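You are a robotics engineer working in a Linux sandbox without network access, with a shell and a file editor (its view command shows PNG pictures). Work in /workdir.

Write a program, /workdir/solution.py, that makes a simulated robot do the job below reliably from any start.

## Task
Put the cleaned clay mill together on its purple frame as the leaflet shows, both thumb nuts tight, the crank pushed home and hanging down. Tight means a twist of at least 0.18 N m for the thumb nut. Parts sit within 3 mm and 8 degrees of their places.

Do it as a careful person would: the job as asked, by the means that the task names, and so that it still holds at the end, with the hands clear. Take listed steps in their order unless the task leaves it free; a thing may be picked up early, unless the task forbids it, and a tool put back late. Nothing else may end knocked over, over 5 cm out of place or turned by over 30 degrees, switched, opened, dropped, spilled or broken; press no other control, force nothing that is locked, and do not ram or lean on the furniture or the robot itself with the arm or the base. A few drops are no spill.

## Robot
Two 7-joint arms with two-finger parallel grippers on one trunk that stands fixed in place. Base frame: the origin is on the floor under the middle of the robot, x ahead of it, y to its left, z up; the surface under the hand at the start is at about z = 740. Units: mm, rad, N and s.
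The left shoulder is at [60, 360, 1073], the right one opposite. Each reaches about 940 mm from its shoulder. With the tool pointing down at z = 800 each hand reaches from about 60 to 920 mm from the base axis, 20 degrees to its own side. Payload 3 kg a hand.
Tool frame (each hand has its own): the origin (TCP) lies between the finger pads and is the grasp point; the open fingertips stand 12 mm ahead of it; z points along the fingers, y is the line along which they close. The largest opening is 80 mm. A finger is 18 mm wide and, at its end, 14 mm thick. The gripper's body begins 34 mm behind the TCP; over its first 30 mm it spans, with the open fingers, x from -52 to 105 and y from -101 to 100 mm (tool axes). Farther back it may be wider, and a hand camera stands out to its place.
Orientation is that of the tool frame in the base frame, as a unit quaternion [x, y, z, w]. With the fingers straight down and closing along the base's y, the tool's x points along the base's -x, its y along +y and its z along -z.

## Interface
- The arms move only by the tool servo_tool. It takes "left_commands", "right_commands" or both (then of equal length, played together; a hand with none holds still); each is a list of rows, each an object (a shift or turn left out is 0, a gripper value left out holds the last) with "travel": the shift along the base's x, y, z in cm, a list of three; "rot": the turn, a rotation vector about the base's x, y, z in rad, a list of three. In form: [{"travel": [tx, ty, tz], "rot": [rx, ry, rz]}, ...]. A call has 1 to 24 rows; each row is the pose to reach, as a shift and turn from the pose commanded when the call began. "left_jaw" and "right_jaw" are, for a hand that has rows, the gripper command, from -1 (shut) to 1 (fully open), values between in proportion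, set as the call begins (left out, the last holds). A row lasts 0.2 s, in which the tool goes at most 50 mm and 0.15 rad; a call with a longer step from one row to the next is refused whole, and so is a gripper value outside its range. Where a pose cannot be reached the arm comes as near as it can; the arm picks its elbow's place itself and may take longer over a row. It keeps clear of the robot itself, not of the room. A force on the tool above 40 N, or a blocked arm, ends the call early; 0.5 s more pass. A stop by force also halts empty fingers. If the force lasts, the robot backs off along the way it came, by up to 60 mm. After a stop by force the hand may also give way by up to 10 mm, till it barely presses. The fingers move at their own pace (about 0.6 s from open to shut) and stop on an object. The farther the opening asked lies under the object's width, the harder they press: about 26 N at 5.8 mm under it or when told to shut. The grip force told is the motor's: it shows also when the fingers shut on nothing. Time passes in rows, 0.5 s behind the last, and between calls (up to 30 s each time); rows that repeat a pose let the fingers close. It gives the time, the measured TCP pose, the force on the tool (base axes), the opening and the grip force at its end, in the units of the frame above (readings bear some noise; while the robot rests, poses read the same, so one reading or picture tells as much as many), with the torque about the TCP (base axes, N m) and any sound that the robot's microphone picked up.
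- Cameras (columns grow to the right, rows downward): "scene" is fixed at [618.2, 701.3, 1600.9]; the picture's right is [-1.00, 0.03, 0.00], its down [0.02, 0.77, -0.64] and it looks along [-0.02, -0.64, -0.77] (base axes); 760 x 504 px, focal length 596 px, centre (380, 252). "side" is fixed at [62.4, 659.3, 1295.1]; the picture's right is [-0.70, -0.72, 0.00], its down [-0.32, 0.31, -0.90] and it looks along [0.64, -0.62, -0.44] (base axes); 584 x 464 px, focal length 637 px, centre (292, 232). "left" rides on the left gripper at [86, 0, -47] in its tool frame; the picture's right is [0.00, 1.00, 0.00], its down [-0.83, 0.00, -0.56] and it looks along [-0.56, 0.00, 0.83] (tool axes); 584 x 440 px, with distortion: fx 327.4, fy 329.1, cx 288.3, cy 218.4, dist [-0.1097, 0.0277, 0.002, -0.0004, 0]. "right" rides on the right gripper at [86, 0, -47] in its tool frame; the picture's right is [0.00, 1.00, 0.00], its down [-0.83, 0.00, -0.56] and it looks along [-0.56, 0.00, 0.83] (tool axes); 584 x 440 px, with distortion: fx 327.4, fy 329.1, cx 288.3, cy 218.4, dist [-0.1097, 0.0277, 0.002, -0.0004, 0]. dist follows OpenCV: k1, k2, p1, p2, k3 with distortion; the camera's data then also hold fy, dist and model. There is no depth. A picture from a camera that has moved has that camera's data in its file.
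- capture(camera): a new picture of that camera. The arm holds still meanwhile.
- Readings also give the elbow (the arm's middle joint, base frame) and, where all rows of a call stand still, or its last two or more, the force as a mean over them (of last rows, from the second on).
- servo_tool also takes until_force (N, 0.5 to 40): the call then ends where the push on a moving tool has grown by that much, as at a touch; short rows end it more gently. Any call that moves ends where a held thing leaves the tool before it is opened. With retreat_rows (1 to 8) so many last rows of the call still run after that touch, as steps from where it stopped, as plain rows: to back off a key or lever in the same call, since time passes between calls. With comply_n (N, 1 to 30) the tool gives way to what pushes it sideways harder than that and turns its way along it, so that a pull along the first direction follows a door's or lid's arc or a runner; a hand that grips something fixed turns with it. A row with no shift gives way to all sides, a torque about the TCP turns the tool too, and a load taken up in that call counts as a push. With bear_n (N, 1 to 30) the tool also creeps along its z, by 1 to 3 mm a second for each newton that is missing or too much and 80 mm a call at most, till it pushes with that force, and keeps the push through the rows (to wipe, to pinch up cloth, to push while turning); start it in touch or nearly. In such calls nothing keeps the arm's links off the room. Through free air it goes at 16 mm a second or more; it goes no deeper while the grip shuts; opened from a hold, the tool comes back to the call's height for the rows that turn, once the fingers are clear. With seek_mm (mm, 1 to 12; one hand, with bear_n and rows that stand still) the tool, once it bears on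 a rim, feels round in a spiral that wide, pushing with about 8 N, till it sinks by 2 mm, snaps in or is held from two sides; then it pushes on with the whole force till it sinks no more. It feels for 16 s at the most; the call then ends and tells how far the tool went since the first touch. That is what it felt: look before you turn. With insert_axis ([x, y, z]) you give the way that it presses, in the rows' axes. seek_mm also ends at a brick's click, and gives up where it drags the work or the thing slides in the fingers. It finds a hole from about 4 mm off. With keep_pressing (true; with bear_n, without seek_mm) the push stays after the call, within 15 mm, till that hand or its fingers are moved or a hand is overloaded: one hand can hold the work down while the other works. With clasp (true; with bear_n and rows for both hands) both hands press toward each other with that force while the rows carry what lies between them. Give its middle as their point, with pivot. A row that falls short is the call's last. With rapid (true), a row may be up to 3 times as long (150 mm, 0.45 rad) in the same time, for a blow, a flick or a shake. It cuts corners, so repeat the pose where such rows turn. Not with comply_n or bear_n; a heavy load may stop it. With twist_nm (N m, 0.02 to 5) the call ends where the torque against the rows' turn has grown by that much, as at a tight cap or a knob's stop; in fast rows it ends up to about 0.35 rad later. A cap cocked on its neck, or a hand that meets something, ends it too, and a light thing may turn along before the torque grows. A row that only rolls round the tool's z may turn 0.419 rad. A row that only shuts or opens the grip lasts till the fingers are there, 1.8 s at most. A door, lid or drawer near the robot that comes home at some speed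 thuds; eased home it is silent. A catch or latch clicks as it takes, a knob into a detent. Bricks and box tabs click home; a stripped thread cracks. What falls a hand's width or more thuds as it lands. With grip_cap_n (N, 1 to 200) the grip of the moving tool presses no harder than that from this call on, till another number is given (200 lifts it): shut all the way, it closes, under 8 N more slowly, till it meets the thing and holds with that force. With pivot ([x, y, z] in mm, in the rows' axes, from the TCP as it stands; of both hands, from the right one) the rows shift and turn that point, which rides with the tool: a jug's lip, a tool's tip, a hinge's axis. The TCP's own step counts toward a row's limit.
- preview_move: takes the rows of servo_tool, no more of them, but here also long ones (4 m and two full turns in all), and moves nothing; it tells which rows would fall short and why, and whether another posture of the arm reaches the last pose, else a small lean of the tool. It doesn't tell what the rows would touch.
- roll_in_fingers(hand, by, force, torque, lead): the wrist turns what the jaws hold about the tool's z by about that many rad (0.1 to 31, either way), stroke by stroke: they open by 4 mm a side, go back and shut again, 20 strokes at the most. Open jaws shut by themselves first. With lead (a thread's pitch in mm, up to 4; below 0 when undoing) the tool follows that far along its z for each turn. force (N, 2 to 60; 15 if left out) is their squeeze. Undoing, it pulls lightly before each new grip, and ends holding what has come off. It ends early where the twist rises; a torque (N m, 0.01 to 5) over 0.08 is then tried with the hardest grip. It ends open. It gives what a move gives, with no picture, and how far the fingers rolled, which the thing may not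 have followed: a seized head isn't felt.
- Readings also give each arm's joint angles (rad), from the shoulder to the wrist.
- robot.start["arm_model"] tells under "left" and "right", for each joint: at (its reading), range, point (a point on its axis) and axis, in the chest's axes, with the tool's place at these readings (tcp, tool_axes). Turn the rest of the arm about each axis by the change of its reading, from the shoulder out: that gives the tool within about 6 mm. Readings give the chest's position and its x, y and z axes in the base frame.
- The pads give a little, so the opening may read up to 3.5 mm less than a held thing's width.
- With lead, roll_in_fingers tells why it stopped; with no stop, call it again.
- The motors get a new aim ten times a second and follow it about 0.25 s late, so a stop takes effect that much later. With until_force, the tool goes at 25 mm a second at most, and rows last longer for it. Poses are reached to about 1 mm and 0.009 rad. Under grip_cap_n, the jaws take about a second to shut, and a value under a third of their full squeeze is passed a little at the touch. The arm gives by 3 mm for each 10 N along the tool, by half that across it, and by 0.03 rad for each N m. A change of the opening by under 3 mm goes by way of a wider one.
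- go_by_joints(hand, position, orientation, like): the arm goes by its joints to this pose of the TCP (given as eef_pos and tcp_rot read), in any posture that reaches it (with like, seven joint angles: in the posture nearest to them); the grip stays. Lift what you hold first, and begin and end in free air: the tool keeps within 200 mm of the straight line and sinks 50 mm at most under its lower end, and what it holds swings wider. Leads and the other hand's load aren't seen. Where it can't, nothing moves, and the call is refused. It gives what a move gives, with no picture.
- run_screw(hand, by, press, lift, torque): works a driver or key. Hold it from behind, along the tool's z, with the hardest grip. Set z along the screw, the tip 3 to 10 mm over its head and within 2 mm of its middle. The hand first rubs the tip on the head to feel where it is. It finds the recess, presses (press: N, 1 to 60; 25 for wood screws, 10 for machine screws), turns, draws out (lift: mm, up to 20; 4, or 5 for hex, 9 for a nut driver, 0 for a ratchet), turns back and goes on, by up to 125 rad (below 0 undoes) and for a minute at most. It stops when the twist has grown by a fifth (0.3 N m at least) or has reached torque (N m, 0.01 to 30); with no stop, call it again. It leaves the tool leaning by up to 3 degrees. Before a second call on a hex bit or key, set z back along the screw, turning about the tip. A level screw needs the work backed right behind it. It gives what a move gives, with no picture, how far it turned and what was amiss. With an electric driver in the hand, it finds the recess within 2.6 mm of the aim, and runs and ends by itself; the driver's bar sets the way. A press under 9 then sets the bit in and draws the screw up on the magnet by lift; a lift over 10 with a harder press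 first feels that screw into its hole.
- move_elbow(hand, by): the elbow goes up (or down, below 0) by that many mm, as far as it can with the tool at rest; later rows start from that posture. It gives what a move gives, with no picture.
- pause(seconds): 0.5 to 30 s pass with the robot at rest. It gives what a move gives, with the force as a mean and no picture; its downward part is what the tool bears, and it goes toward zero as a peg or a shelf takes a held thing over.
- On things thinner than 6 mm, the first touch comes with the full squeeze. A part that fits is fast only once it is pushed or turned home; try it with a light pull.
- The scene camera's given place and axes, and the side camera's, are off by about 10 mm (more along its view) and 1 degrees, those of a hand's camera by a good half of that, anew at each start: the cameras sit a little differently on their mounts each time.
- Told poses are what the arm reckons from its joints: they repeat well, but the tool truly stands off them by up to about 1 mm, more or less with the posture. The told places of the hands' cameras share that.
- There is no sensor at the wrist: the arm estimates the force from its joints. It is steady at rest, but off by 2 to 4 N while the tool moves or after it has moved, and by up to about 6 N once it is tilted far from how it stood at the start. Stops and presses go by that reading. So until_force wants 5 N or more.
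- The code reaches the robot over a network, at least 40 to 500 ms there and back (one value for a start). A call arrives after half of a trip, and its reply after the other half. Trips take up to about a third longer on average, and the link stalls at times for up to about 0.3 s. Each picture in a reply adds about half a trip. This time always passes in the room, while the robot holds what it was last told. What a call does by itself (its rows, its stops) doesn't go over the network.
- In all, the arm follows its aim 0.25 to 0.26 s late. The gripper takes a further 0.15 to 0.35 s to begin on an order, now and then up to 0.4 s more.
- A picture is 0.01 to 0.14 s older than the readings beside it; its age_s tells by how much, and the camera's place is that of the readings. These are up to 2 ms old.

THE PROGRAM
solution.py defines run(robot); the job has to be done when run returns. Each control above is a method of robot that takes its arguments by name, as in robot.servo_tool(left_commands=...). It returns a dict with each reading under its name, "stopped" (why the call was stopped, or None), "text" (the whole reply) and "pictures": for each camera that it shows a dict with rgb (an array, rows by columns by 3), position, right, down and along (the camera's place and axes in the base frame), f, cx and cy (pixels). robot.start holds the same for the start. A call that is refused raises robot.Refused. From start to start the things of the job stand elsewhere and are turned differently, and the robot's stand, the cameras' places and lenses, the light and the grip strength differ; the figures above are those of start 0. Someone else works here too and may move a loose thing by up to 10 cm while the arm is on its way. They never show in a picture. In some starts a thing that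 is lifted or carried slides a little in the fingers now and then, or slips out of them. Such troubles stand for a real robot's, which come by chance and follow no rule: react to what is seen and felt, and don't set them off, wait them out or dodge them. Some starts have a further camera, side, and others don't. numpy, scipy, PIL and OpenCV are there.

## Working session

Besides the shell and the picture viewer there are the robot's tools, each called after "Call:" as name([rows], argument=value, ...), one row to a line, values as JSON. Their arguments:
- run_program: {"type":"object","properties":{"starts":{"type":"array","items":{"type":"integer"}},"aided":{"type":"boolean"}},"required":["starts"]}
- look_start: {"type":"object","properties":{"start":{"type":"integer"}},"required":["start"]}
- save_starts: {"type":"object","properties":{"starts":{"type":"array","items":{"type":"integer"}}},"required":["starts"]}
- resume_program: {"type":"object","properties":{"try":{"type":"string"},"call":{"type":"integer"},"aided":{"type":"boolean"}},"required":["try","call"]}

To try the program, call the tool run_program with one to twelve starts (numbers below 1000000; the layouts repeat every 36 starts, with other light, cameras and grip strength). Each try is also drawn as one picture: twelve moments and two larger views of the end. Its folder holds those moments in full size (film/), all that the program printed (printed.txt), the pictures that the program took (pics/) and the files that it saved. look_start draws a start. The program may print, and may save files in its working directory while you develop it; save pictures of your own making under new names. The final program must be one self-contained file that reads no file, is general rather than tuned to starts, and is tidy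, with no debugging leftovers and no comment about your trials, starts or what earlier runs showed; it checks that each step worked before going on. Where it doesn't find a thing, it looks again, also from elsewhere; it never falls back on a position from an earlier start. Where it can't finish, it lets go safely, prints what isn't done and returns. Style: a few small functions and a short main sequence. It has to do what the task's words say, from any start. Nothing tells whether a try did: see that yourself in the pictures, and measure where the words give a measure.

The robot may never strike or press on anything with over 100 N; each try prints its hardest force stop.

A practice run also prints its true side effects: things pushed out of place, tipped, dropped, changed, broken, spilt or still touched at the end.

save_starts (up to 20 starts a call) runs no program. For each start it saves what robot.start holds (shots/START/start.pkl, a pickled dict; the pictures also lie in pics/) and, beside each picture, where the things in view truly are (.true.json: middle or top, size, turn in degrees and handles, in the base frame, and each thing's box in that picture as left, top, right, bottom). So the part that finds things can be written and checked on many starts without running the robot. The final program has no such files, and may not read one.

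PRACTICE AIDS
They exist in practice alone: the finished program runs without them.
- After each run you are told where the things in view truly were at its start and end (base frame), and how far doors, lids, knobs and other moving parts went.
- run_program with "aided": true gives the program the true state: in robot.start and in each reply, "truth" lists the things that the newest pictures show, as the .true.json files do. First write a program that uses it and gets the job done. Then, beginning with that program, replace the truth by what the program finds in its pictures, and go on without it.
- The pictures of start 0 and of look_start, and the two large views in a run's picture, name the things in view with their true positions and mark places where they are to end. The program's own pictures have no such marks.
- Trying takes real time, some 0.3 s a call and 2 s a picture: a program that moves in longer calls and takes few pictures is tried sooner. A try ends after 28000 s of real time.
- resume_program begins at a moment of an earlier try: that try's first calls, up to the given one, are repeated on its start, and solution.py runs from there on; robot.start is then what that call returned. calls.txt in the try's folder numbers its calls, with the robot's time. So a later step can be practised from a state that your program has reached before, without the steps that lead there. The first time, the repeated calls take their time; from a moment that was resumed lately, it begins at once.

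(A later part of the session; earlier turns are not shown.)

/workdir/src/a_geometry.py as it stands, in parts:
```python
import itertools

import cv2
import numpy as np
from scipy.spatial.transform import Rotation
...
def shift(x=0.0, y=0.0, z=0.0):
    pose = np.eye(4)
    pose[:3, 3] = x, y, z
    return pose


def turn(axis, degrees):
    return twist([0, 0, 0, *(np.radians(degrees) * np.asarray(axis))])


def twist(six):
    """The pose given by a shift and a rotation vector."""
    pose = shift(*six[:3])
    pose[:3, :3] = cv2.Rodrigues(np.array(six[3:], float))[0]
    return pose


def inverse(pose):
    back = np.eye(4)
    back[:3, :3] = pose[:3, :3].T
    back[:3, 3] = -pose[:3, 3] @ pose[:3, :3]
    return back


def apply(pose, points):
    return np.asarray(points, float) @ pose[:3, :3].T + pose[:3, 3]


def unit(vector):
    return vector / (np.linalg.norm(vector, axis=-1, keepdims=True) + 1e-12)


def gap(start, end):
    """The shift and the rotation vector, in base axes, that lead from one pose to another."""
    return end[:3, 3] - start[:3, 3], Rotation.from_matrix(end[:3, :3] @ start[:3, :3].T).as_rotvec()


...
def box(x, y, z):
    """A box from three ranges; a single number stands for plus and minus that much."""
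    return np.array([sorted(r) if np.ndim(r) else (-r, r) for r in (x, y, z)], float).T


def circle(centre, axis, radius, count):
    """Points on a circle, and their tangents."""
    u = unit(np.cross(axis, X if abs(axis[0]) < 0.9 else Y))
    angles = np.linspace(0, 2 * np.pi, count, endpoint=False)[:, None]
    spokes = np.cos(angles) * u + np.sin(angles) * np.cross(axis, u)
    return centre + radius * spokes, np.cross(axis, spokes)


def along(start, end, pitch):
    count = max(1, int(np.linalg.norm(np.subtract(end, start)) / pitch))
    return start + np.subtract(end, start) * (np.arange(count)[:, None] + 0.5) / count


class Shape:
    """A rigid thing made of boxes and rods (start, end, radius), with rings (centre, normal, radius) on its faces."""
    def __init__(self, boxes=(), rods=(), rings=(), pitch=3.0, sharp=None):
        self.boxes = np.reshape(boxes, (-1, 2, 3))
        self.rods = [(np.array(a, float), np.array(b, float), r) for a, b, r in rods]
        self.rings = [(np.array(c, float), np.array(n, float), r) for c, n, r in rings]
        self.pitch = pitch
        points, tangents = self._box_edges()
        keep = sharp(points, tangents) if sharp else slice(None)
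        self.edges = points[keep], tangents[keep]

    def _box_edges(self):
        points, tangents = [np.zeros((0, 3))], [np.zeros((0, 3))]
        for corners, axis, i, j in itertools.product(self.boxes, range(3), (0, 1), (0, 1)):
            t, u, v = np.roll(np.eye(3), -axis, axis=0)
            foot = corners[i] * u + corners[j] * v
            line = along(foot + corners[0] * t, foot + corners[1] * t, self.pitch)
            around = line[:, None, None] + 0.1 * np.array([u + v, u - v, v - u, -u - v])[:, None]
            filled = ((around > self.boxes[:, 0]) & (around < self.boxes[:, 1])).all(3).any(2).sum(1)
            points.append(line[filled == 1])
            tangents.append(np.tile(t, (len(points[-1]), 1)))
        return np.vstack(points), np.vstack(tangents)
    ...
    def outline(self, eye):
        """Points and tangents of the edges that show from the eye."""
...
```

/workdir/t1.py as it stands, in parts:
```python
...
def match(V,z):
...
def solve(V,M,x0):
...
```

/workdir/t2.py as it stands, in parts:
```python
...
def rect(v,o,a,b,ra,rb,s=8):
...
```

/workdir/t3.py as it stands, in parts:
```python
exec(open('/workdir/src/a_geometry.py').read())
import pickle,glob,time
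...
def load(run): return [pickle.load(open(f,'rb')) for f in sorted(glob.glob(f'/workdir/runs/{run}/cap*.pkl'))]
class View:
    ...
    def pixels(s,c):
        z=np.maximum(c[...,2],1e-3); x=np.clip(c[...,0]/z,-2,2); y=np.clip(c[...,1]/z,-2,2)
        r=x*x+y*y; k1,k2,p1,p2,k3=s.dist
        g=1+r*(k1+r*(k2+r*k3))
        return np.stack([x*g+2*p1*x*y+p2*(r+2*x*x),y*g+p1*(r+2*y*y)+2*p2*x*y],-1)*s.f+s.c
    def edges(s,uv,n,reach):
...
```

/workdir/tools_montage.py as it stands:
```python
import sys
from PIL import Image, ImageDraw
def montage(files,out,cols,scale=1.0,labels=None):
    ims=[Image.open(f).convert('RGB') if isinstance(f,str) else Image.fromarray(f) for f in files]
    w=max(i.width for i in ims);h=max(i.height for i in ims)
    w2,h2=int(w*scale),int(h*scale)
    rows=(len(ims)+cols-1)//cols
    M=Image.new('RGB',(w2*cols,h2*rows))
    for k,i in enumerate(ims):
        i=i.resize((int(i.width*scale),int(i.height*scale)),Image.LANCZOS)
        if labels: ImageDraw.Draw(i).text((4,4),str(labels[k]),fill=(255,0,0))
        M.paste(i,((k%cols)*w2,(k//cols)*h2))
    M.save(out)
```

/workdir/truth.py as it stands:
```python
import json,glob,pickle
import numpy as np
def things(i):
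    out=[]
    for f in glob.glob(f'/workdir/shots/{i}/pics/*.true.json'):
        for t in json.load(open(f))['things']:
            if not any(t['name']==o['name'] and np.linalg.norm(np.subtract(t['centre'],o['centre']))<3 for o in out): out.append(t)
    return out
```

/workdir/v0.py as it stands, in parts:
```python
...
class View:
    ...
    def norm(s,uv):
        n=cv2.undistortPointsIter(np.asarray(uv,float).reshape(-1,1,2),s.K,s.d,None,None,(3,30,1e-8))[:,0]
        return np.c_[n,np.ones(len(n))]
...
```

View /workdir/tmp/a.png

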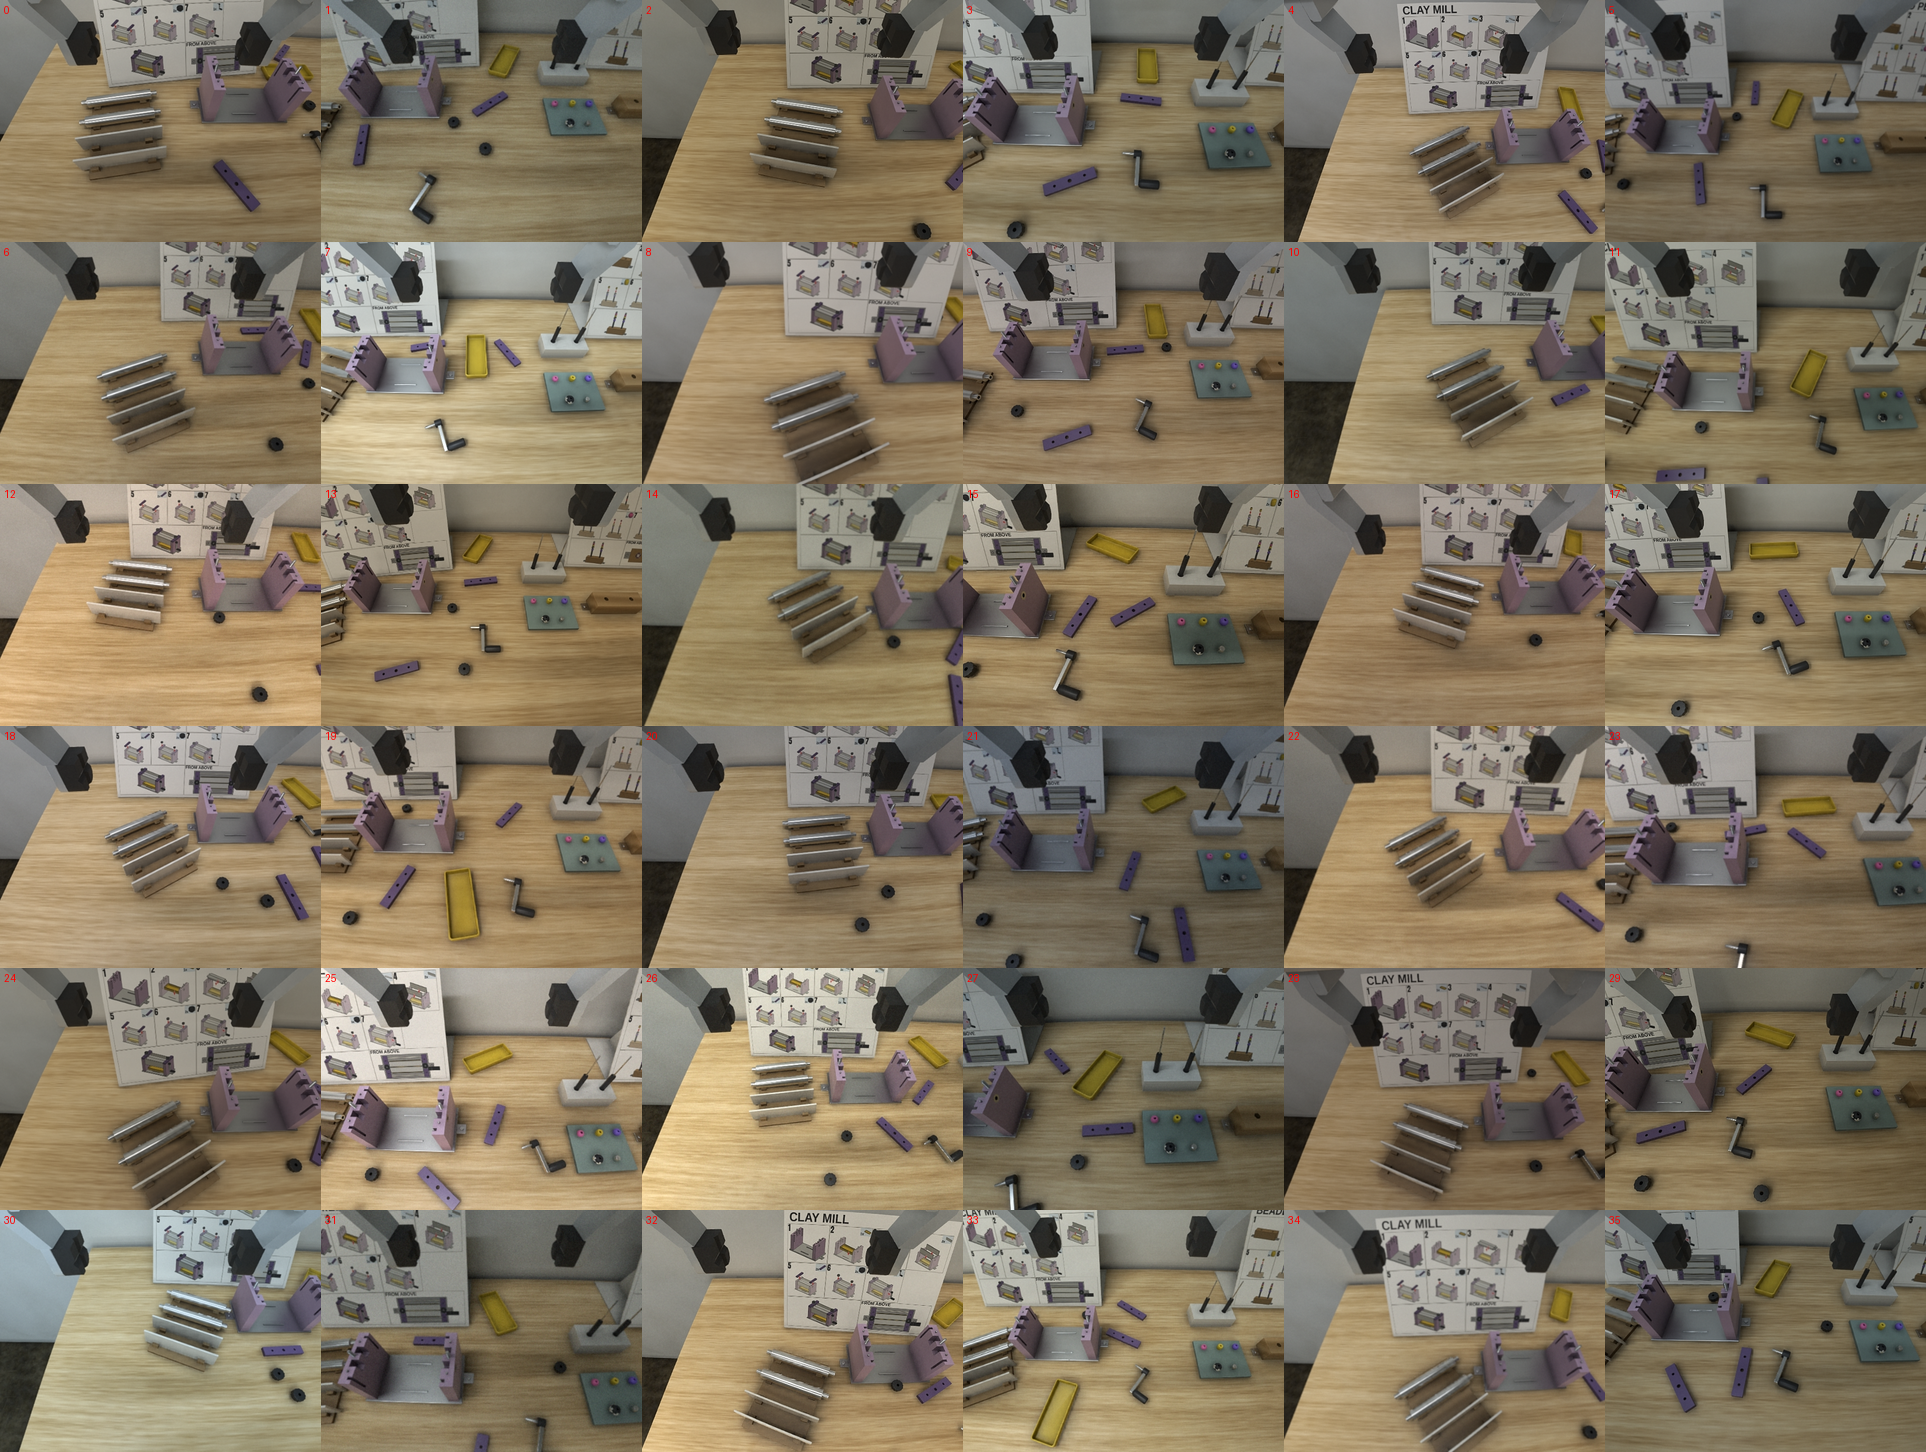

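```bash
cd /workdir && cat > t5.py <<'E'
from t3 import *
from truth import things
np.set_printoptions(suppress=True,linewidth=200,precision=2)
S={}
for i in range(36):
    d=pickle.load(open(f'shots/{i}/start.pkl','rb'))
    for h in ('left','right'):
        v=View(d['pictures'][h]); L=np.log(cv2.GaussianBlur(v.rgb.astype(np.float32),(0,0),0.8)+8)
        F=np.dstack([L[...,0]-L[...,1],L[...,2]-L[...,1],L.mean(2)])
        def at(P):
            uv=v.pixels(apply(inverse(v.told),np.reshape(P,(-1,3)))).round().astype(int); ok=(uv>=0).all(1)&(uv<[584,320]).all(1)
            return F[uv[ok,1],uv[ok,0]]
        G=np.array([(x,y,740) for x in range(420,800,10) for y in range(-400,400,10)])
        w=np.median(at(G),0); S.setdefault('woodabs',[]).append(w)
        S.setdefault('wood',[]).extend(at([g for g in G if g[0]<450 or (g[1]<-290 and g[0]<480)])-w)
        S.setdefault('finger',[]).append(np.median(F[415:425,85:95].reshape(-1,3),0)-w)
        for t in things(i):
            T=shift(*t['centre'])@turn(Z,t['yaw'])
            pts={'bearing cover':[(x,y,5) for x in (-4,0,4) for y in (-40,-15,15,40)],'catch tray':[(x,y,0) for x in (-40,0,40) for y in (-10,0,10)],'thumb nut':[(x,y,4) for x in (-6,0,6) for y in (-6,0,6)],
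             'scraper plate':[(x,0,z) for x in (-60,0,60) for z in (5,10,15)],'steel roller':[(0,y,5) for y in range(-60,60,10)],'drying rest':[(x,y,-2) for x in (-30,0,30) for y in (-95,0,50)]}.get(t['name'])
            if pts and len(at(apply(T,pts)))==len(pts): S.setdefault(t['name'],[]).append(np.median(at(apply(T,pts)),0)-w)
        Fm=F[:320]-w; m=(Fm[...,1]>0.36)&(Fm[...,0]+Fm[...,1]>0.40)&(Fm[...,0]>-0.13)
        m=cv2.erode(m.astype(np.uint8),np.ones((15,15)))>0
        if m.sum()>50: S.setdefault('frame',[]).extend(Fm[m][::20])
for k,a in S.items():
    a=np.array(a); print(f'{k:14s}',len(a),*[np.percentile(a[:,j],[2,10,50,90,98]) for j in range(3)])
E
python3 t5.py
```

```text
woodabs        72 [0.08 0.1  0.14 0.18 0.19] [-0.34 -0.32 -0.27 -0.23 -0.19] [4.59 4.67 4.78 4.96 5.08]
wood           4185 [-0.04 -0.03 -0.01  0.01  0.03] [-0.06 -0.03  0.01  0.04  0.06] [-0.11 -0.02  0.1   0.23  0.3 ]
finger         72 [-0.17 -0.17 -0.16 -0.14 -0.11] [0.2  0.24 0.26 0.27 0.28] [-1.08 -0.37 -0.05  0.07  0.13]
steel roller   79 [-0.16 -0.15 -0.14 -0.13 -0.06] [0.15 0.22 0.25 0.28 0.3 ] [-0.35 -0.06  0.18  0.52  0.59]
scraper plate  69 [-0.13 -0.11 -0.08 -0.05 -0.02] [0.08 0.11 0.17 0.21 0.23] [-0.53 -0.28 -0.02  0.24  0.41]
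bearing cover  89 [-0.03 -0.01  0.02  0.03  0.04] [0.04 0.37 0.58 0.61 0.62] [-0.52 -0.45 -0.33 -0.14 -0.  ]
catch tray     34 [-0.    0.01  0.02  0.03  0.04] [-0.88 -0.84 -0.78 -0.39  0.37] [-0.49 -0.37 -0.24 -0.16 -0.1 ]
thumb nut      106 [-0.16 -0.15 -0.14 -0.02  0.02] [0.01 0.14 0.27 0.29 0.39] [-1.17 -1.08 -0.92 -0.54  0.06]
drying rest    30 [-0.11 -0.08  0.03  0.04  0.05] [-0.04 -0.03 -0.01  0.18  0.22] [-0.5  -0.47 -0.34 -0.14  0.08]
frame          319 [-0.03 -0.01  0.02  0.04  0.08] [0.38 0.39 0.59 0.64 0.69] [-1.27 -0.57 -0.31 -0.2  -0.14]
```

```bash
cd /workdir && python3 -c "
from t2 import *
xl,xr=np.load('tmp/cal0.npy')
V=[View(p,xr[:6]) for p in load('005_start0')[18:]]
def fr(v): s=v.raw['state']; return np.array(s['left_eef_pos'])+[1,0.7,-.4],Rot.from_quat(s['left_tcp_rot']).as_matrix()
p,R=fr(V[0]); a=rect(V[0],p,R[:,0],-R[:,2],(-70,130),(-20,180),4.5)
p,R=fr(V[1]); b=rect(V[1],p,R[:,1],-R[:,2],(-110,110),(-20,180),4.5)
Image.fromarray(np.hstack([a,b])).save('tmp/a.png')
"
```

```text
(no output)
```

View /workdir/tmp/a.png

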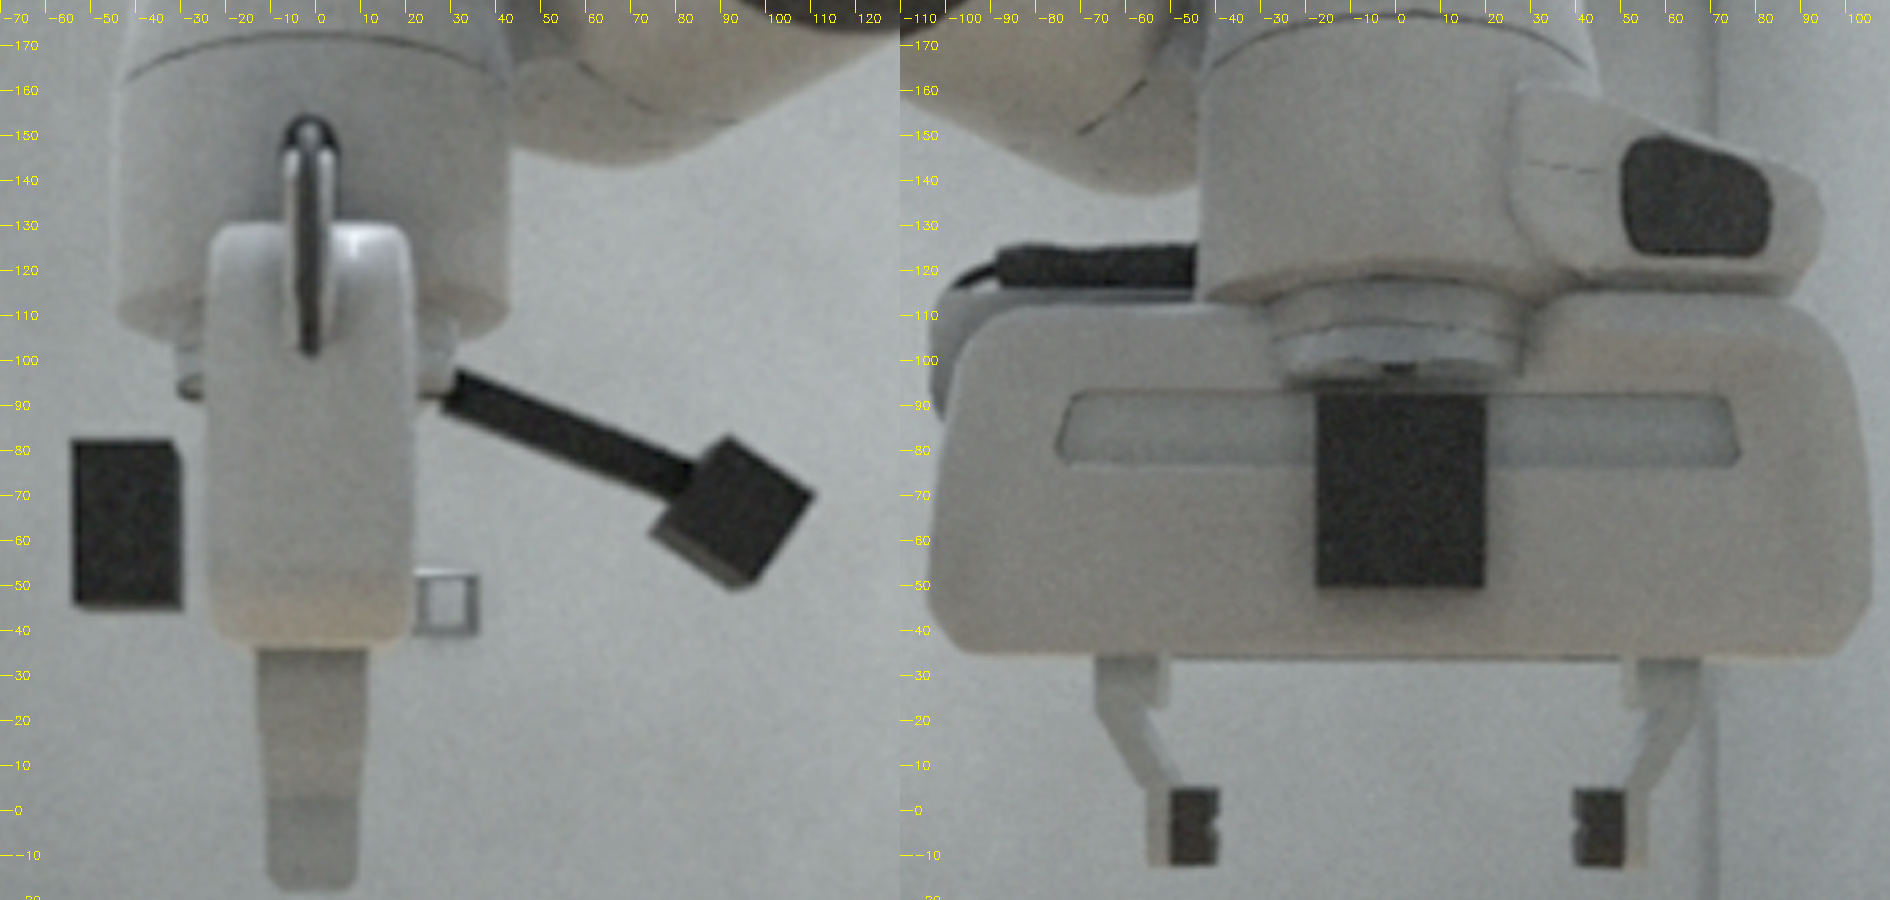

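```bash
cd /workdir && python3 - <<'E'
s=open('src/a_geometry.py').read()
s=s.replace("import itertools\n","import itertools\nfrom collections import namedtuple\nfrom functools import cached_property\n")
s=s.replace("""        self.edges = points[keep], tangents[keep]
""","""        self.edges = points[keep], tangents[keep]
        self.solids = [np.array(list(itertools.product(*b.T))) for b in self.boxes]
        self.solids += [np.vstack([circle(c, unit(b - a), r, 16)[0] for c in (a, b)]) for a, b, r in self.rods]
        self.bounds = np.array([(solid.min(0), solid.max(0)) for solid in self.solids])
        self.hulls = [np.vstack([solid] + [along(p, q, 12) for p, q in self._struts(solid)]) for solid in self.solids]

    @staticmethod
    def _struts(solid):
        if len(solid) > 8:
            return zip(*np.split(solid, 2))
        return [(p, q) for p, q in itertools.combinations(solid, 2) if (p != q).sum() == 1]
""")
s=s.replace("""def gap(start, end):""","""def ramp(value, low, high):
    return np.clip((value - low) / (high - low), 0, 1)


def gap(start, end):""")
open('src/a_geometry.py','w').write(s)
E
cat > src/b_things.py <<'E'


# ---------------------------------------------------------------- the mill
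# Its axes: x across the rollers, y along them and away from the crank, z up from the table.

TABLE = 740.0
CHEEK_TOP = 105.6
AXLE = 90.4
STUD_Y, STUD_TOP = 87.7, 124.5


def cheek_boxes(side):
    """One cheek with its two roller pockets and two scraper slots."""
    inner, outer = 76.75 * side, 98.8 * side
    boxes = [box(6.7, (inner, outer), (6, CHEEK_TOP))]
    for s in (-1, 1):
        boxes += [box((a * s, b * s), (inner, outer), (6, CHEEK_TOP)) for a, b in ((20.3, 39.6), (44.1, 51.85))]
        for a, b, back, floor in ((6.7, 20.3, 90.6, 84), (39.6, 44.1, 84.65, 60)):
            boxes.append(box((a * s, b * s), (back * side, outer), (6, CHEEK_TOP)))
            boxes.append(box((a * s, b * s), (inner, back * side), (6, floor)))
    return boxes


def unchamfered(points, tangents):
    return (points[:, 2] > 7) & ~((points[:, 2] > CHEEK_TOP - 6) & (abs(points[:, 0]) < 50) & (tangents[:, 0] == 0))


BASE = box(54, 104, (0, 6))
FRAME = Shape(cheek_boxes(-1) + cheek_boxes(1) + [BASE], sharp=unchamfered)
CHEEKS = Shape([box(51.85, (76.75 * s, 98.8 * s), (6, CHEEK_TOP)) for s in (-1, 1)])
FRAME_BULK = Shape([*CHEEKS.boxes, BASE, box(11, 125, (0, 7))],
                   [((0, STUD_Y * s, CHEEK_TOP), (0, STUD_Y * s, STUD_TOP), 3) for s in (-1, 1)])
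LEAFLET = Shape([box((0, 326), 210, (-2, 0))], pitch=8)
LEAFLET_BULK = Shape([box((0, 326), 210, (-160, 0))], pitch=40)
LEAFLET_LEAN = shift(z=1) @ turn(Y, -54)

TRAY = Shape([box(28.8, 72.3, (-9, -7))] + [box((26.8 * s, 28.8 * s), 72.3, 9) for s in (-1, 1)]
             + [box(28.8, (70.3 * s, 72.3 * s), 9) for s in (-1, 1)],
             sharp=lambda p, t: (abs(p[:, 0]) > 28) != (abs(p[:, 1]) > 72))
ROLLER = Shape(rods=[((0, -75, 0), (0, 75, 0), 12.4), ((0, -90, 0), (0, 90, 0), 6.4)], pitch=2)
SCRAPER = Shape([box(2, 84, 22.75)], pitch=2)
COVER = Shape([box(52, 11, 5)], pitch=2,
              rings=[((x, 0, 5 * s), s * Z, r) for s in (-1, 1) for x, r in ((-30, 2.8), (0, 3.7), (30, 2.8))])
NUT = Shape(rods=[((0, 0, -3), (0, 0, 8), 13.6), ((0, 0, -8), (0, 0, -2), 8)],
            rings=[((0, 0, 8 * s), s * Z, 3.2) for s in (-1, 1)], pitch=2)
CRANK = Shape([box(5, (-12.5, -6.5), (-64, 0))], pitch=2,
              rods=[((0, 0, 0), (0, 23, 0), 2.6), ((0, -16, 0), (0, 0, 0), 9), ((0, -52, -60), (0, -17, -60), 8.5)])
E
cat > src/c_vision.py <<'E'


# ---------------------------------------------------------------- pictures

CAMERA_IN_TOOL = shift(85.8, 0, -47.4) @ turn(Y, -34.19) @ turn(Z, 90)
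LUMA_CHROMA = np.float32([[0.299, 0.587, 0.114], [-0.25, -0.5, 0.75], [0.75, -0.63, -0.12]])
CELL = 2.0
TABLE_GRID = np.dstack(np.meshgrid(np.arange(300, 1100, CELL), np.arange(-660, 560, CELL), indexing="ij"))


def fingers(opening):
    spans = ((0, 14.5, (-4.5, 12)), (8, 27, (-34, -4.5)))
    return [box(9.5, (s * (opening / 2 + a), s * (opening / 2 + b)), z) for s in (-1, 1) for a, b, z in spans]


class View:
    """One picture of a hand camera, placed by the arm's calibration as it stands."""

    def __init__(self, arm, picture):
        self.arm, self.rgb, self.opening = arm, np.asarray(picture["rgb"]), arm.opening
        self.told = shift(*picture["position"])
        axes = np.transpose([picture["right"], picture["down"], picture["along"]])
        self.told[:3, :3] = Rotation.from_matrix(axes).as_matrix()
        self.focal = np.array([picture["f"], picture.get("fy", picture["f"])])
        self.centre = np.array([picture["cx"], picture["cy"]])
        self.lens = picture.get("dist", np.zeros(5))

    @property
    def pose(self):
        return shift(*self.arm.bias) @ self.told @ self.arm.mount

    @property
    def tool(self):
        return shift(*self.arm.bias) @ self.told @ inverse(CAMERA_IN_TOOL)

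    def pixels(self, points):
        """Pixels of points that are given in the camera's axes."""
        flat = points[..., :2] / np.maximum(points[..., 2:], 1e-3)
        flat = flat / np.maximum(np.linalg.norm(flat, axis=-1, keepdims=True) / 2, 1)
        x, y = flat[..., 0], flat[..., 1]
        k1, k2, p1, p2, k3 = self.lens
        r = x * x + y * y
        gain = 1 + r * (k1 + r * (k2 + r * k3))
        bent = [x * gain + 2 * p1 * x * y + p2 * (r + 2 * x * x), y * gain + 2 * p2 * x * y + p1 * (r + 2 * y * y)]
        return np.stack(bent, -1) * self.focal + self.centre

    def project(self, points):
        return self.pixels(apply(inverse(self.pose), points))

    @cached_property
    def tone(self):
        return cv2.GaussianBlur(self.rgb.astype(np.float32), (0, 0), 0.6) @ LUMA_CHROMA.T

    @cached_property
    def colours(self):
        """How much each pixel looks like each material, with the table's wood as the white balance."""
        logs = np.log(cv2.GaussianBlur(self.rgb.astype(np.float32), (0, 0), 0.9) + 8)
        tints = np.dstack([logs[..., 0] - logs[..., 1], logs[..., 2] - logs[..., 1], logs.mean(2)])
        some = tints[::4, ::4].reshape(-1, 3)
        wood = self.arm.wood
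        for spread in (0.14, 0.08):
            like = some[(abs(some[:, :2] - wood[:2]) < spread).all(1)]
            wood = np.median(like, axis=0) if len(like) > 0.1 * len(some) else wood
        self.wood = wood
        red, blue, light = np.moveaxis(tints - np.float32(wood), 2, 0)
        purple = ramp(blue + 1.7 * red, 0.12, 0.28) * ramp(blue, 0.18, 0.3)
        green = ramp(-red, 0.22, 0.28)
        grey = ramp(blue - red, 0.1, 0.24) * (1 - purple) * (1 - green)
        return {"purple": purple, "yellow": ramp(-blue, 0.2, 0.4), "grey": grey, "green": green,
                "black": grey * ramp(-light, 0.3, 0.55), "wood": 1 - ramp(abs(blue - red), 0.14, 0.26)}

    def silhouette(self, shape, in_camera, grow=0):
        mask = np.zeros(self.rgb.shape[:2], np.uint8)
        for hull in shape.hulls:
            points = apply(in_camera, hull)
            pixels = self.pixels(points[points[:, 2] > 5])
            if len(pixels) > 2:
                cv2.fillConvexPoly(mask, cv2.convexHull(np.int32(pixels * 8)), 1, shift=3)
        return cv2.dilate(mask, np.ones((2 * grow + 1,) * 2, np.uint8))

    def open_sight(self, screens=()):
        """1 where neither the fingers nor any of the screens (shape, pose) are in the way."""
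        own = self.silhouette(Shape(fingers(self.opening), pitch=30), inverse(CAMERA_IN_TOOL @ self.arm.mount),
                              3 if self.arm.frame is not None else 25)
        for shape, pose in screens:
            own |= self.silhouette(shape, inverse(self.pose) @ pose, 2)
        return np.pad(1 - np.float32(own[3:-3, 3:-3]), 3)

    def find_edges(self, pixels, normals, reach, colour=None):
        """Offset along each normal to the likeliest edge (or to where the colour ends), and a trust in it."""
        steps = np.arange(-reach - 1.5, reach + 1.6, 0.5)
        across = pixels[:, None] + steps[:, None] * normals[:, None]
        image = self.colours[colour] if colour else self.tone
        profile = np.mean([sample(image, across + s * normals[:, None, ::-1] * (1, -1), cv2.INTER_CUBIC,
                                  cv2.BORDER_REPLICATE) for s in (-1.5, 0, 1.5)], axis=0)
        slope = profile[:, :-2] - profile[:, 2:]
        slope = 30 * np.maximum(slope, 0) if colour else np.linalg.norm(slope, axis=2)
        before, here, after, steps = slope[:, :-2], slope[:, 1:-1], slope[:, 2:], steps[2:-2]
        peaks = here * ((here > before) & (here >= after))
        best = np.arange(len(pixels)), (peaks * np.exp(-0.7 * (steps / reach) ** 2)).argmax(1)
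        nudge = 0.25 * (after - before)[best] / np.maximum((2 * here - before - after)[best], 1e-3)
        return steps[best[1]] + np.clip(nudge, -0.25, 0.25), ramp(peaks[best], 1.5, 7.5)


def sample(image, pixels, blend=cv2.INTER_LINEAR, border=cv2.BORDER_CONSTANT):
    if pixels.ndim == 2:
        return sample(image, pixels[None], blend, border)[0] if len(pixels) else np.zeros(0)
    return cv2.remap(image, np.float32(pixels), None, blend, borderMode=border)


# ---------------------------------------------------------------- fitting shapes to pictures

def match_edges(view, sight, shape, in_camera, reach, colour):
    """Pairs the shape's edge points with lines in the picture: points, normals, their offsets, trust."""
    points, tangents = shape.outline(inverse(in_camera)[:3, 3])
    pixels = view.pixels(apply(in_camera, points))
    normals = unit(view.pixels(apply(in_camera, points + 0.1 * tangents)) - pixels)[:, ::-1] * (1, -1)
    keep = sample(sight, pixels) > 0.99
    if colour:
        body = np.float32(view.silhouette(shape, in_camera))
        outward = np.round(sample(body, pixels - 2.5 * normals) - sample(body, pixels + 2.5 * normals))
        normals, keep = normals * outward[:, None], keep & (outward != 0)
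    points, pixels, normals = points[keep], pixels[keep], normals[keep]
    offsets, trust = view.find_edges(pixels, normals, reach, colour) if keep.any() else np.zeros((2, 0))
    return points, normals, (pixels * normals).sum(1) + offsets, trust


def fit(views, in_camera, spread, stages, screens=()):
    """Finds the numbers x for which in_camera(x, view) lays a shape on the pictures' edges.

    spread is how far from zero each may be expected; a stage is (shape, reach in pixels, colour or None).
    Returns x and the share of the edges that the pictures bear out.
    """
    spread = np.asarray(spread, float)
    x = np.zeros(len(spread))
    sights = [view.open_sight(screens) for view in views]

    def misfit(x):
        return np.concatenate([(view.pixels(apply(in_camera(x * spread, view), points)) * normals).sum(1) - offsets
                               for view, (points, normals, offsets, _) in zip(views, matches)])

    for shape, reach, colour in stages:
        matches = [match_edges(view, sight, shape, in_camera(x * spread, view), reach, colour)
                   for view, sight in zip(views, sights)]
        trust = np.concatenate([match[3] for match in matches])
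        if len(trust) < 12:
            return x * spread, 0.0
        start, errors = x, misfit(x)
        slopes = np.transpose([(misfit(x + 1e-3 * step) - errors) / 1e-3 for step in np.eye(len(x))])
        for width in np.geomspace(reach / 1.5, reach / 5, 6):
            weighted = slopes.T * trust / (width ** 2 + (errors + slopes @ (x - start)) ** 2) / 4
            x = start - np.linalg.solve(weighted @ slopes + np.eye(len(x)), weighted @ errors + start)
    return x * spread, np.mean((abs(misfit(x)) < 1) & (trust > 0.2))


def refine(views, shape, pose, spread, stages, screens=(), about=None):
    """Fits a shape's pose. spread is three lengths and three angles in degrees, in the axes of about."""
    about = shift(*pose[:3, 3]) if about is None else about
    eyes, rest = {view: inverse(view.pose) @ about for view in views}, inverse(about) @ pose
    x, support = fit(views, lambda x, view: eyes[view] @ twist(x) @ rest, [*spread[:3], *np.radians(spread[3:])],
                     [(shape, *stage) for stage in stages], screens)
    return about @ twist(x) @ rest, support


def filled(view, shape, pose, colour, screens=()):
    """How much of the shape's visible silhouette has the colour."""
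    body = view.silhouette(shape, inverse(view.pose) @ pose) * view.open_sight(screens)
    return float((body * view.colours[colour]).sum() / max(body.sum(), 30))


def table_maps(view, colour, heights, screens):
    """Seen from above: where the colour shows at all these heights, and how well each place is seen."""
    layers = [np.dstack([TABLE_GRID, np.full(TABLE_GRID.shape[:2], TABLE + height)]) for height in heights]
    pixels = [view.project(layer) for layer in layers]
    sight = view.open_sight(screens)
    rays = view.pose[:3, 3] - layers[0]
    detail = rays[..., 2] / np.linalg.norm(rays, axis=2) ** 3 * 500 ** 2
    return (np.min([sample(view.colours[colour], p) for p in pixels], axis=0),
            np.min([sample(sight, p) for p in pixels], axis=0) * np.float32(ramp(detail, 0.1, 2)))


def footprint(shape, pose, half):
    """The shape seen from above, on a square of table cells round the origin."""
    mask = np.zeros((2 * half + 1,) * 2, np.uint8)
    for solid in shape.solids:
        corners = apply(pose, solid)[:, 1::-1] / CELL + half
        cv2.fillConvexPoly(mask, cv2.convexHull(np.int32(corners * 8)), 1, shift=3)
    return mask


def search(views, shape, lie, colour, heights, yaws, screens=(), count=1):
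    """The likeliest poses, with their scores, of a shape that lies on the table in the given way."""
    maps = [table_maps(view, colour, heights, screens) for view in views]
    shown = sum(m * seen for m, seen in maps) / (sum(seen for _, seen in maps) + 0.02)
    half = int((np.linalg.norm(apply(lie, np.vstack(shape.solids))[:, :2], axis=1).max() + 18) / CELL)
    scores = []
    for yaw in yaws:
        body = footprint(shape, turn(Z, yaw) @ lie, half)
        ring = abs(cv2.distanceTransform(1 - body, cv2.DIST_L2, 3) * CELL - 12) <= 4
        scores.append(cv2.filter2D(shown, -1, body / body.sum() - ring / ring.sum(), borderType=cv2.BORDER_CONSTANT))
    best, turned = np.max(scores, axis=0), np.argmax(scores, axis=0)
    found = []
    for _ in range(count):
        cell = np.unravel_index(best.argmax(), best.shape)
        found.append((shift(*TABLE_GRID[cell], TABLE) @ turn(Z, yaws[turned[cell]]) @ lie, best[cell]))
        near = apply(inverse(found[-1][0]), np.dstack([TABLE_GRID, np.full(best.shape, found[-1][0][2, 3])]))
        best[distance_to_boxes(near, shape.bounds) < 16] = -1
    return found


def distance_to_boxes(points, boxes):
    """Signed distance from points to the nearest of some boxes."""
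    distances = []
    for low, high in boxes:
        beyond = np.maximum(low - points, points - high)
        distances.append(np.linalg.norm(np.maximum(beyond, 0), axis=-1) + np.minimum(beyond.max(-1), 0))
    return np.min(distances, axis=0)
E
cat > src/d_arm.py <<'E'


# ---------------------------------------------------------------- the arms

DOWN = turn(Y, 180)
ROW_TIME = 0.2


class Trouble(Exception):
    """A step did not work."""


def hand_pose(point, yaw=0.0, pitch=0.0, roll=0.0):
    """Fingers down, the camera looking towards yaw; pitch swings the fingers that way, roll to its left."""
    return shift(*point) @ turn(Z, yaw) @ turn(X, roll) @ turn(Y, -pitch) @ DOWN


def looking(point, distance, yaw, dip):
    """The tool pose whose camera looks at the point from that far, dip degrees below level."""
    eye = hand_pose((0, 0, 0), yaw, 55.8 - dip) @ CAMERA_IN_TOOL
    eye[:3, 3] = point - distance * eye[:3, 2]
    return eye @ inverse(CAMERA_IN_TOOL)


class Arm:
    """One arm with its hand and camera. readings is shared by both arms."""

    def __init__(self, robot, name, readings):
        self.robot, self.name, self.readings = robot, name, readings
        self.inward = 1 if name == "right" else -1
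        self.model = {key: np.array(value) for key, value in readings["arm_model"][name].items()}
        self.chest = shift(*readings["chest position"])
        self.chest[:3, :3] = np.transpose(readings["chest axes"])
        self.mount, self.bias, self.offsets = np.eye(4), np.zeros(3), []
        self.wood = np.array([0.14, -0.27, 4.8])
        self.frame = None
        self.load = None

    @property
    def tool(self):
        pose = shift(*self.readings[self.name + "_eef_pos"])
        pose[:3, :3] = Rotation.from_quat(self.readings[self.name + "_tcp_rot"]).as_matrix()
        return pose

    @property
    def opening(self):
        return self.readings[self.name + "_opening"]

    @property
    def force(self):
        return np.array(self.readings[self.name + "_contact_force"])

    def look(self):
        view = View(self, self.robot.capture(camera=self.name)["pictures"][self.name])
        self.offsets.append(self.tool[:3, 3] - view.tool[:3, 3] + self.bias)
        return view

    def servo(self, steps, opening=None, **options):
        """Plays (shift, rotation vector) steps; returns why the call was stopped, or None."""
        options[self.name + "_commands"] = [{"travel": [float(v) / 10 for v in travel], "rot": [float(v) for v in rot]}
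                                            for travel, rot in steps]
        if opening is not None:
            options[self.name + "_jaw"] = float(np.clip(opening / 40 - 1, -1, 1))
        reply = self.robot.servo_tool(**options)
        self.readings.update(reply)
        return reply["stopped"]

    def set_jaws(self, opening, **options):
        self.servo([(np.zeros(3), np.zeros(3))] * 5, opening, **options)

    def heading(self, pose):
        """Splits an orientation into a yaw, within what the wrist can turn, and a lean."""
        sideways = np.cross(-Z, pose[:3, 2])
        lean = unit(sideways) * np.arctan2(np.linalg.norm(sideways), -pose[2, 2])
        ahead = twist([0, 0, 0, *-lean])[:3, :3] @ -pose[:3, 0]
        middle = 70 * self.inward
        return (np.degrees(np.arctan2(ahead[1], ahead[0])) - middle + 180) % 360 - 180 + middle, lean

    def line(self, start, end, speed=200.0):
        """Poses, a row apart, along the straight way between two poses."""
        (yaw0, lean0), (yaw1, lean1) = self.heading(start), self.heading(end)
        travel = end[:3, 3] - start[:3, 3]
        swing = np.radians(abs(yaw1 - yaw0)) + np.linalg.norm(lean1 - lean0)
        count = int(max(np.linalg.norm(travel) / (speed * ROW_TIME), swing / 0.135)) + 1
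        return [twist([*(start[:3, 3] + t * travel), *(lean0 + t * (lean1 - lean0))])
                @ turn(Z, yaw0 + t * (yaw1 - yaw0)) @ DOWN for t in np.arange(1, count + 1) / count]

    def follow(self, path, **options):
        """Moves through the poses; returns why it was stopped, or None."""
        start = self.tool
        for first in range(0, len(path), 20):
            part = path[first:first + 20]
            stopped = self.servo([gap(start, pose) for pose in part], **options)
            if stopped:
                return stopped
            start = part[-1]
        return None

    def move(self, goal, speed=200.0, **options):
        return self.follow(self.line(self.tool, goal, speed), **options)

    def joints_at(self, angles):
        """For many postures at once: the tool poses, and a point on and the direction of each joint's axis."""
        chain = np.tile(self.chest, (len(angles), 1, 1))
        points, axes = [], []
        for point, axis, change in zip(self.model["point"], unit(self.model["axis"]), (angles - self.model["at"]).T):
            points.append(chain[:, :3, :3] @ point + chain[:, :3, 3])
            axes.append(chain[:, :3, :3] @ axis)
            link = np.tile(np.eye(4), (len(angles), 1, 1))
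            link[:, :3, :3] = Rotation.from_rotvec(np.outer(change, axis)).as_matrix()
            link[:, :3, 3] = point - link[:, :3, :3] @ point
            chain = chain @ link
        tool = shift(*self.model["tcp"])
        tool[:3, :3] = self.model["tool_axes"].T
        return chain @ tool, np.stack(points, 1), np.stack(axes, 1)

    def postures(self, goals):
        """Joint angles for many tool poses, and how far (rad) each stays from a limit; below zero if out of reach."""
        goals = np.asarray(goals)
        low, high = self.model["range"].T.copy()
        low[3] = 0.55
        home = self.model["at"]
        angles = np.tile(home, (len(goals), 1))
        angles[:, 6] += np.radians([self.heading(goal)[0] for goal in goals]) * np.sign(self.model["axis"][6, 2])
        for _ in range(18):
            tools, points, axes = self.joints_at(angles)
            errors = np.c_[(goals[:, :3, 3] - tools[:, :3, 3]) / 400,
                           Rotation.from_matrix(goals[:, :3, :3] @ tools[:, :3, :3].swapaxes(1, 2)).as_rotvec()]
            slopes = np.dstack([np.cross(axes, tools[:, None, :3, 3] - points) / 400, axes])
            steps = slopes @ np.linalg.solve(slopes.swapaxes(1, 2) @ slopes + 3e-4 * np.eye(6), errors[..., None])
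            steps = steps[..., 0] / np.maximum(abs(steps).max(1) / 0.35, 1)
            angles = np.clip(angles + steps, low, high)
        spare = np.minimum(angles - low, high - angles).min(1)
        return angles, np.where(abs(errors).max(1) < 0.003, spare, -1)
E
cat > src/z_survey_test.py <<'E'


def run(robot):
    import pickle
    readings = dict(robot.start)
    arms = [Arm(robot, name, readings) for name in ("left", "right")]
    log = []
    def look(arm):
        p = robot.capture(camera=arm.name)["pictures"][arm.name]
        log.append((arm.name, p, {k: v for k, v in readings.items() if k not in ('pictures', 'text')}))
        return View(arm, p)
    views = [View(arm, robot.start["pictures"][arm.name]) for arm in arms]
    for arm in arms:
        for x, y, dip in ((400, 220, 80), (560, 240, 68)):
            arm.move(looking((x, -y * arm.inward, TABLE + 350), 0, 0, dip))
            views.append(look(arm))
        arm.move(hand_pose((450, -400 * arm.inward, 1050)))
    (frame, score), = search(views, CHEEKS, np.eye(4), "purple", (15, 55, 95), range(-90, 90, 5))
    print(frame[:3, 3], score)
    for arm in arms:
        for yaw, dip, d in ((10, 55, 225), (90, 50, 245), (160, 80, 230)):
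            goal = looking(apply(frame, (0, 0, 85)), d, yaw * arm.inward, dip)
            s = arm.move(goal)
            q, spare = arm.postures([goal])
            e = np.linalg.norm(gap(arm.tool, goal)[0])
            if s or e > 2 or spare[0] < 0.1: print(arm.name, yaw, s, e, q.round(2), spare, readings[arm.name + '_joint angles'])
            look(arm)
        if arm.name == 'left': arm.move(hand_pose((450, -400 * arm.inward, 1050), 120 * arm.inward))
    pickle.dump(log, open('log.pkl', 'wb'))
E
cat src/a_geometry.py src/b_things.py src/c_vision.py src/d_arm.py src/z_survey_test.py > solution.py; python3 - <<'E'
import pickle,time
exec(open('/workdir/solution.py').read())
np.set_printoptions(suppress=True,linewidth=200,precision=2)
out=[]
for i in range(36):
    d=pickle.load(open(f'/workdir/shots/{i}/start.pkl','rb'))
    arms=[Arm(None,n,d) for n in('left','right')]
    t=time.time()
    views=[View(a,d['pictures'][a.name]) for a in arms]
    (f,s),=search(views, CHEEKS, np.eye(4), "purple", (15, 55, 95), range(-90, 90, 5))
    out.append('%d:(%d,%d|%d) %.2f'%(i,*f[:2,3],np.degrees(np.arctan2(f[1,0],f[0,0])),s))
print('; '.join(out),time.time()-t)
print(arms[0].postures([hand_pose((705,56,967),-90,6),hand_pose((800,0,800))]))
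E
df -h /workdir | tail -1
```

```text
0:(702,-4|0) 0.57; 1:(702,6|0) 0.48; 2:(754,-54|0) 0.51; 3:(704,100|0) 0.60; 4:(700,-34|0) 0.60; 5:(706,8|0) 0.62; 6:(704,2|0) 0.64; 7:(756,-2|0) 0.55; 8:(708,-52|0) 0.73; 9:(750,98|0) 0.64; 10:(706,-100|0) 0.46; 11:(712,-46|0) 0.65; 12:(708,-46|0) 0.55; 13:(704,4|0) 0.56; 14:(704,-96|0) 0.58; 15:(696,58|5) 0.35; 16:(694,-90|5) 0.68; 17:(706,-2|0) 0.58; 18:(700,48|0) 0.57; 19:(706,0|0) 0.66; 20:(712,44|0) 0.51; 21:(706,-42|0) 0.62; 22:(700,-2|0) 0.62; 23:(702,0|0) 0.61; 24:(708,-98|0) 0.67; 25:(706,2|0) 0.66; 26:(704,-4|0) 0.57; 27:(706,8|0) 0.62; 28:(698,0|0) 0.62; 29:(702,-48|0) 0.66; 30:(700,58|0) 0.62; 31:(710,0|0) 0.61; 32:(706,58|0) 0.66; 33:(712,-6|0) 0.64; 34:(706,-54|0) 0.55; 35:(702,10|5) 0.56 0.8004484176635742
(array([[ 0.25,  0.59,  0.22,  1.51, -0.03,  1.  , -1.13],
       [ 0.42,  1.41,  0.13,  0.55, -0.13,  1.28,  0.48]]), array([ 0.96, -1.  ]))
/dev/vda        252G  1.7G   80G   3% /
```

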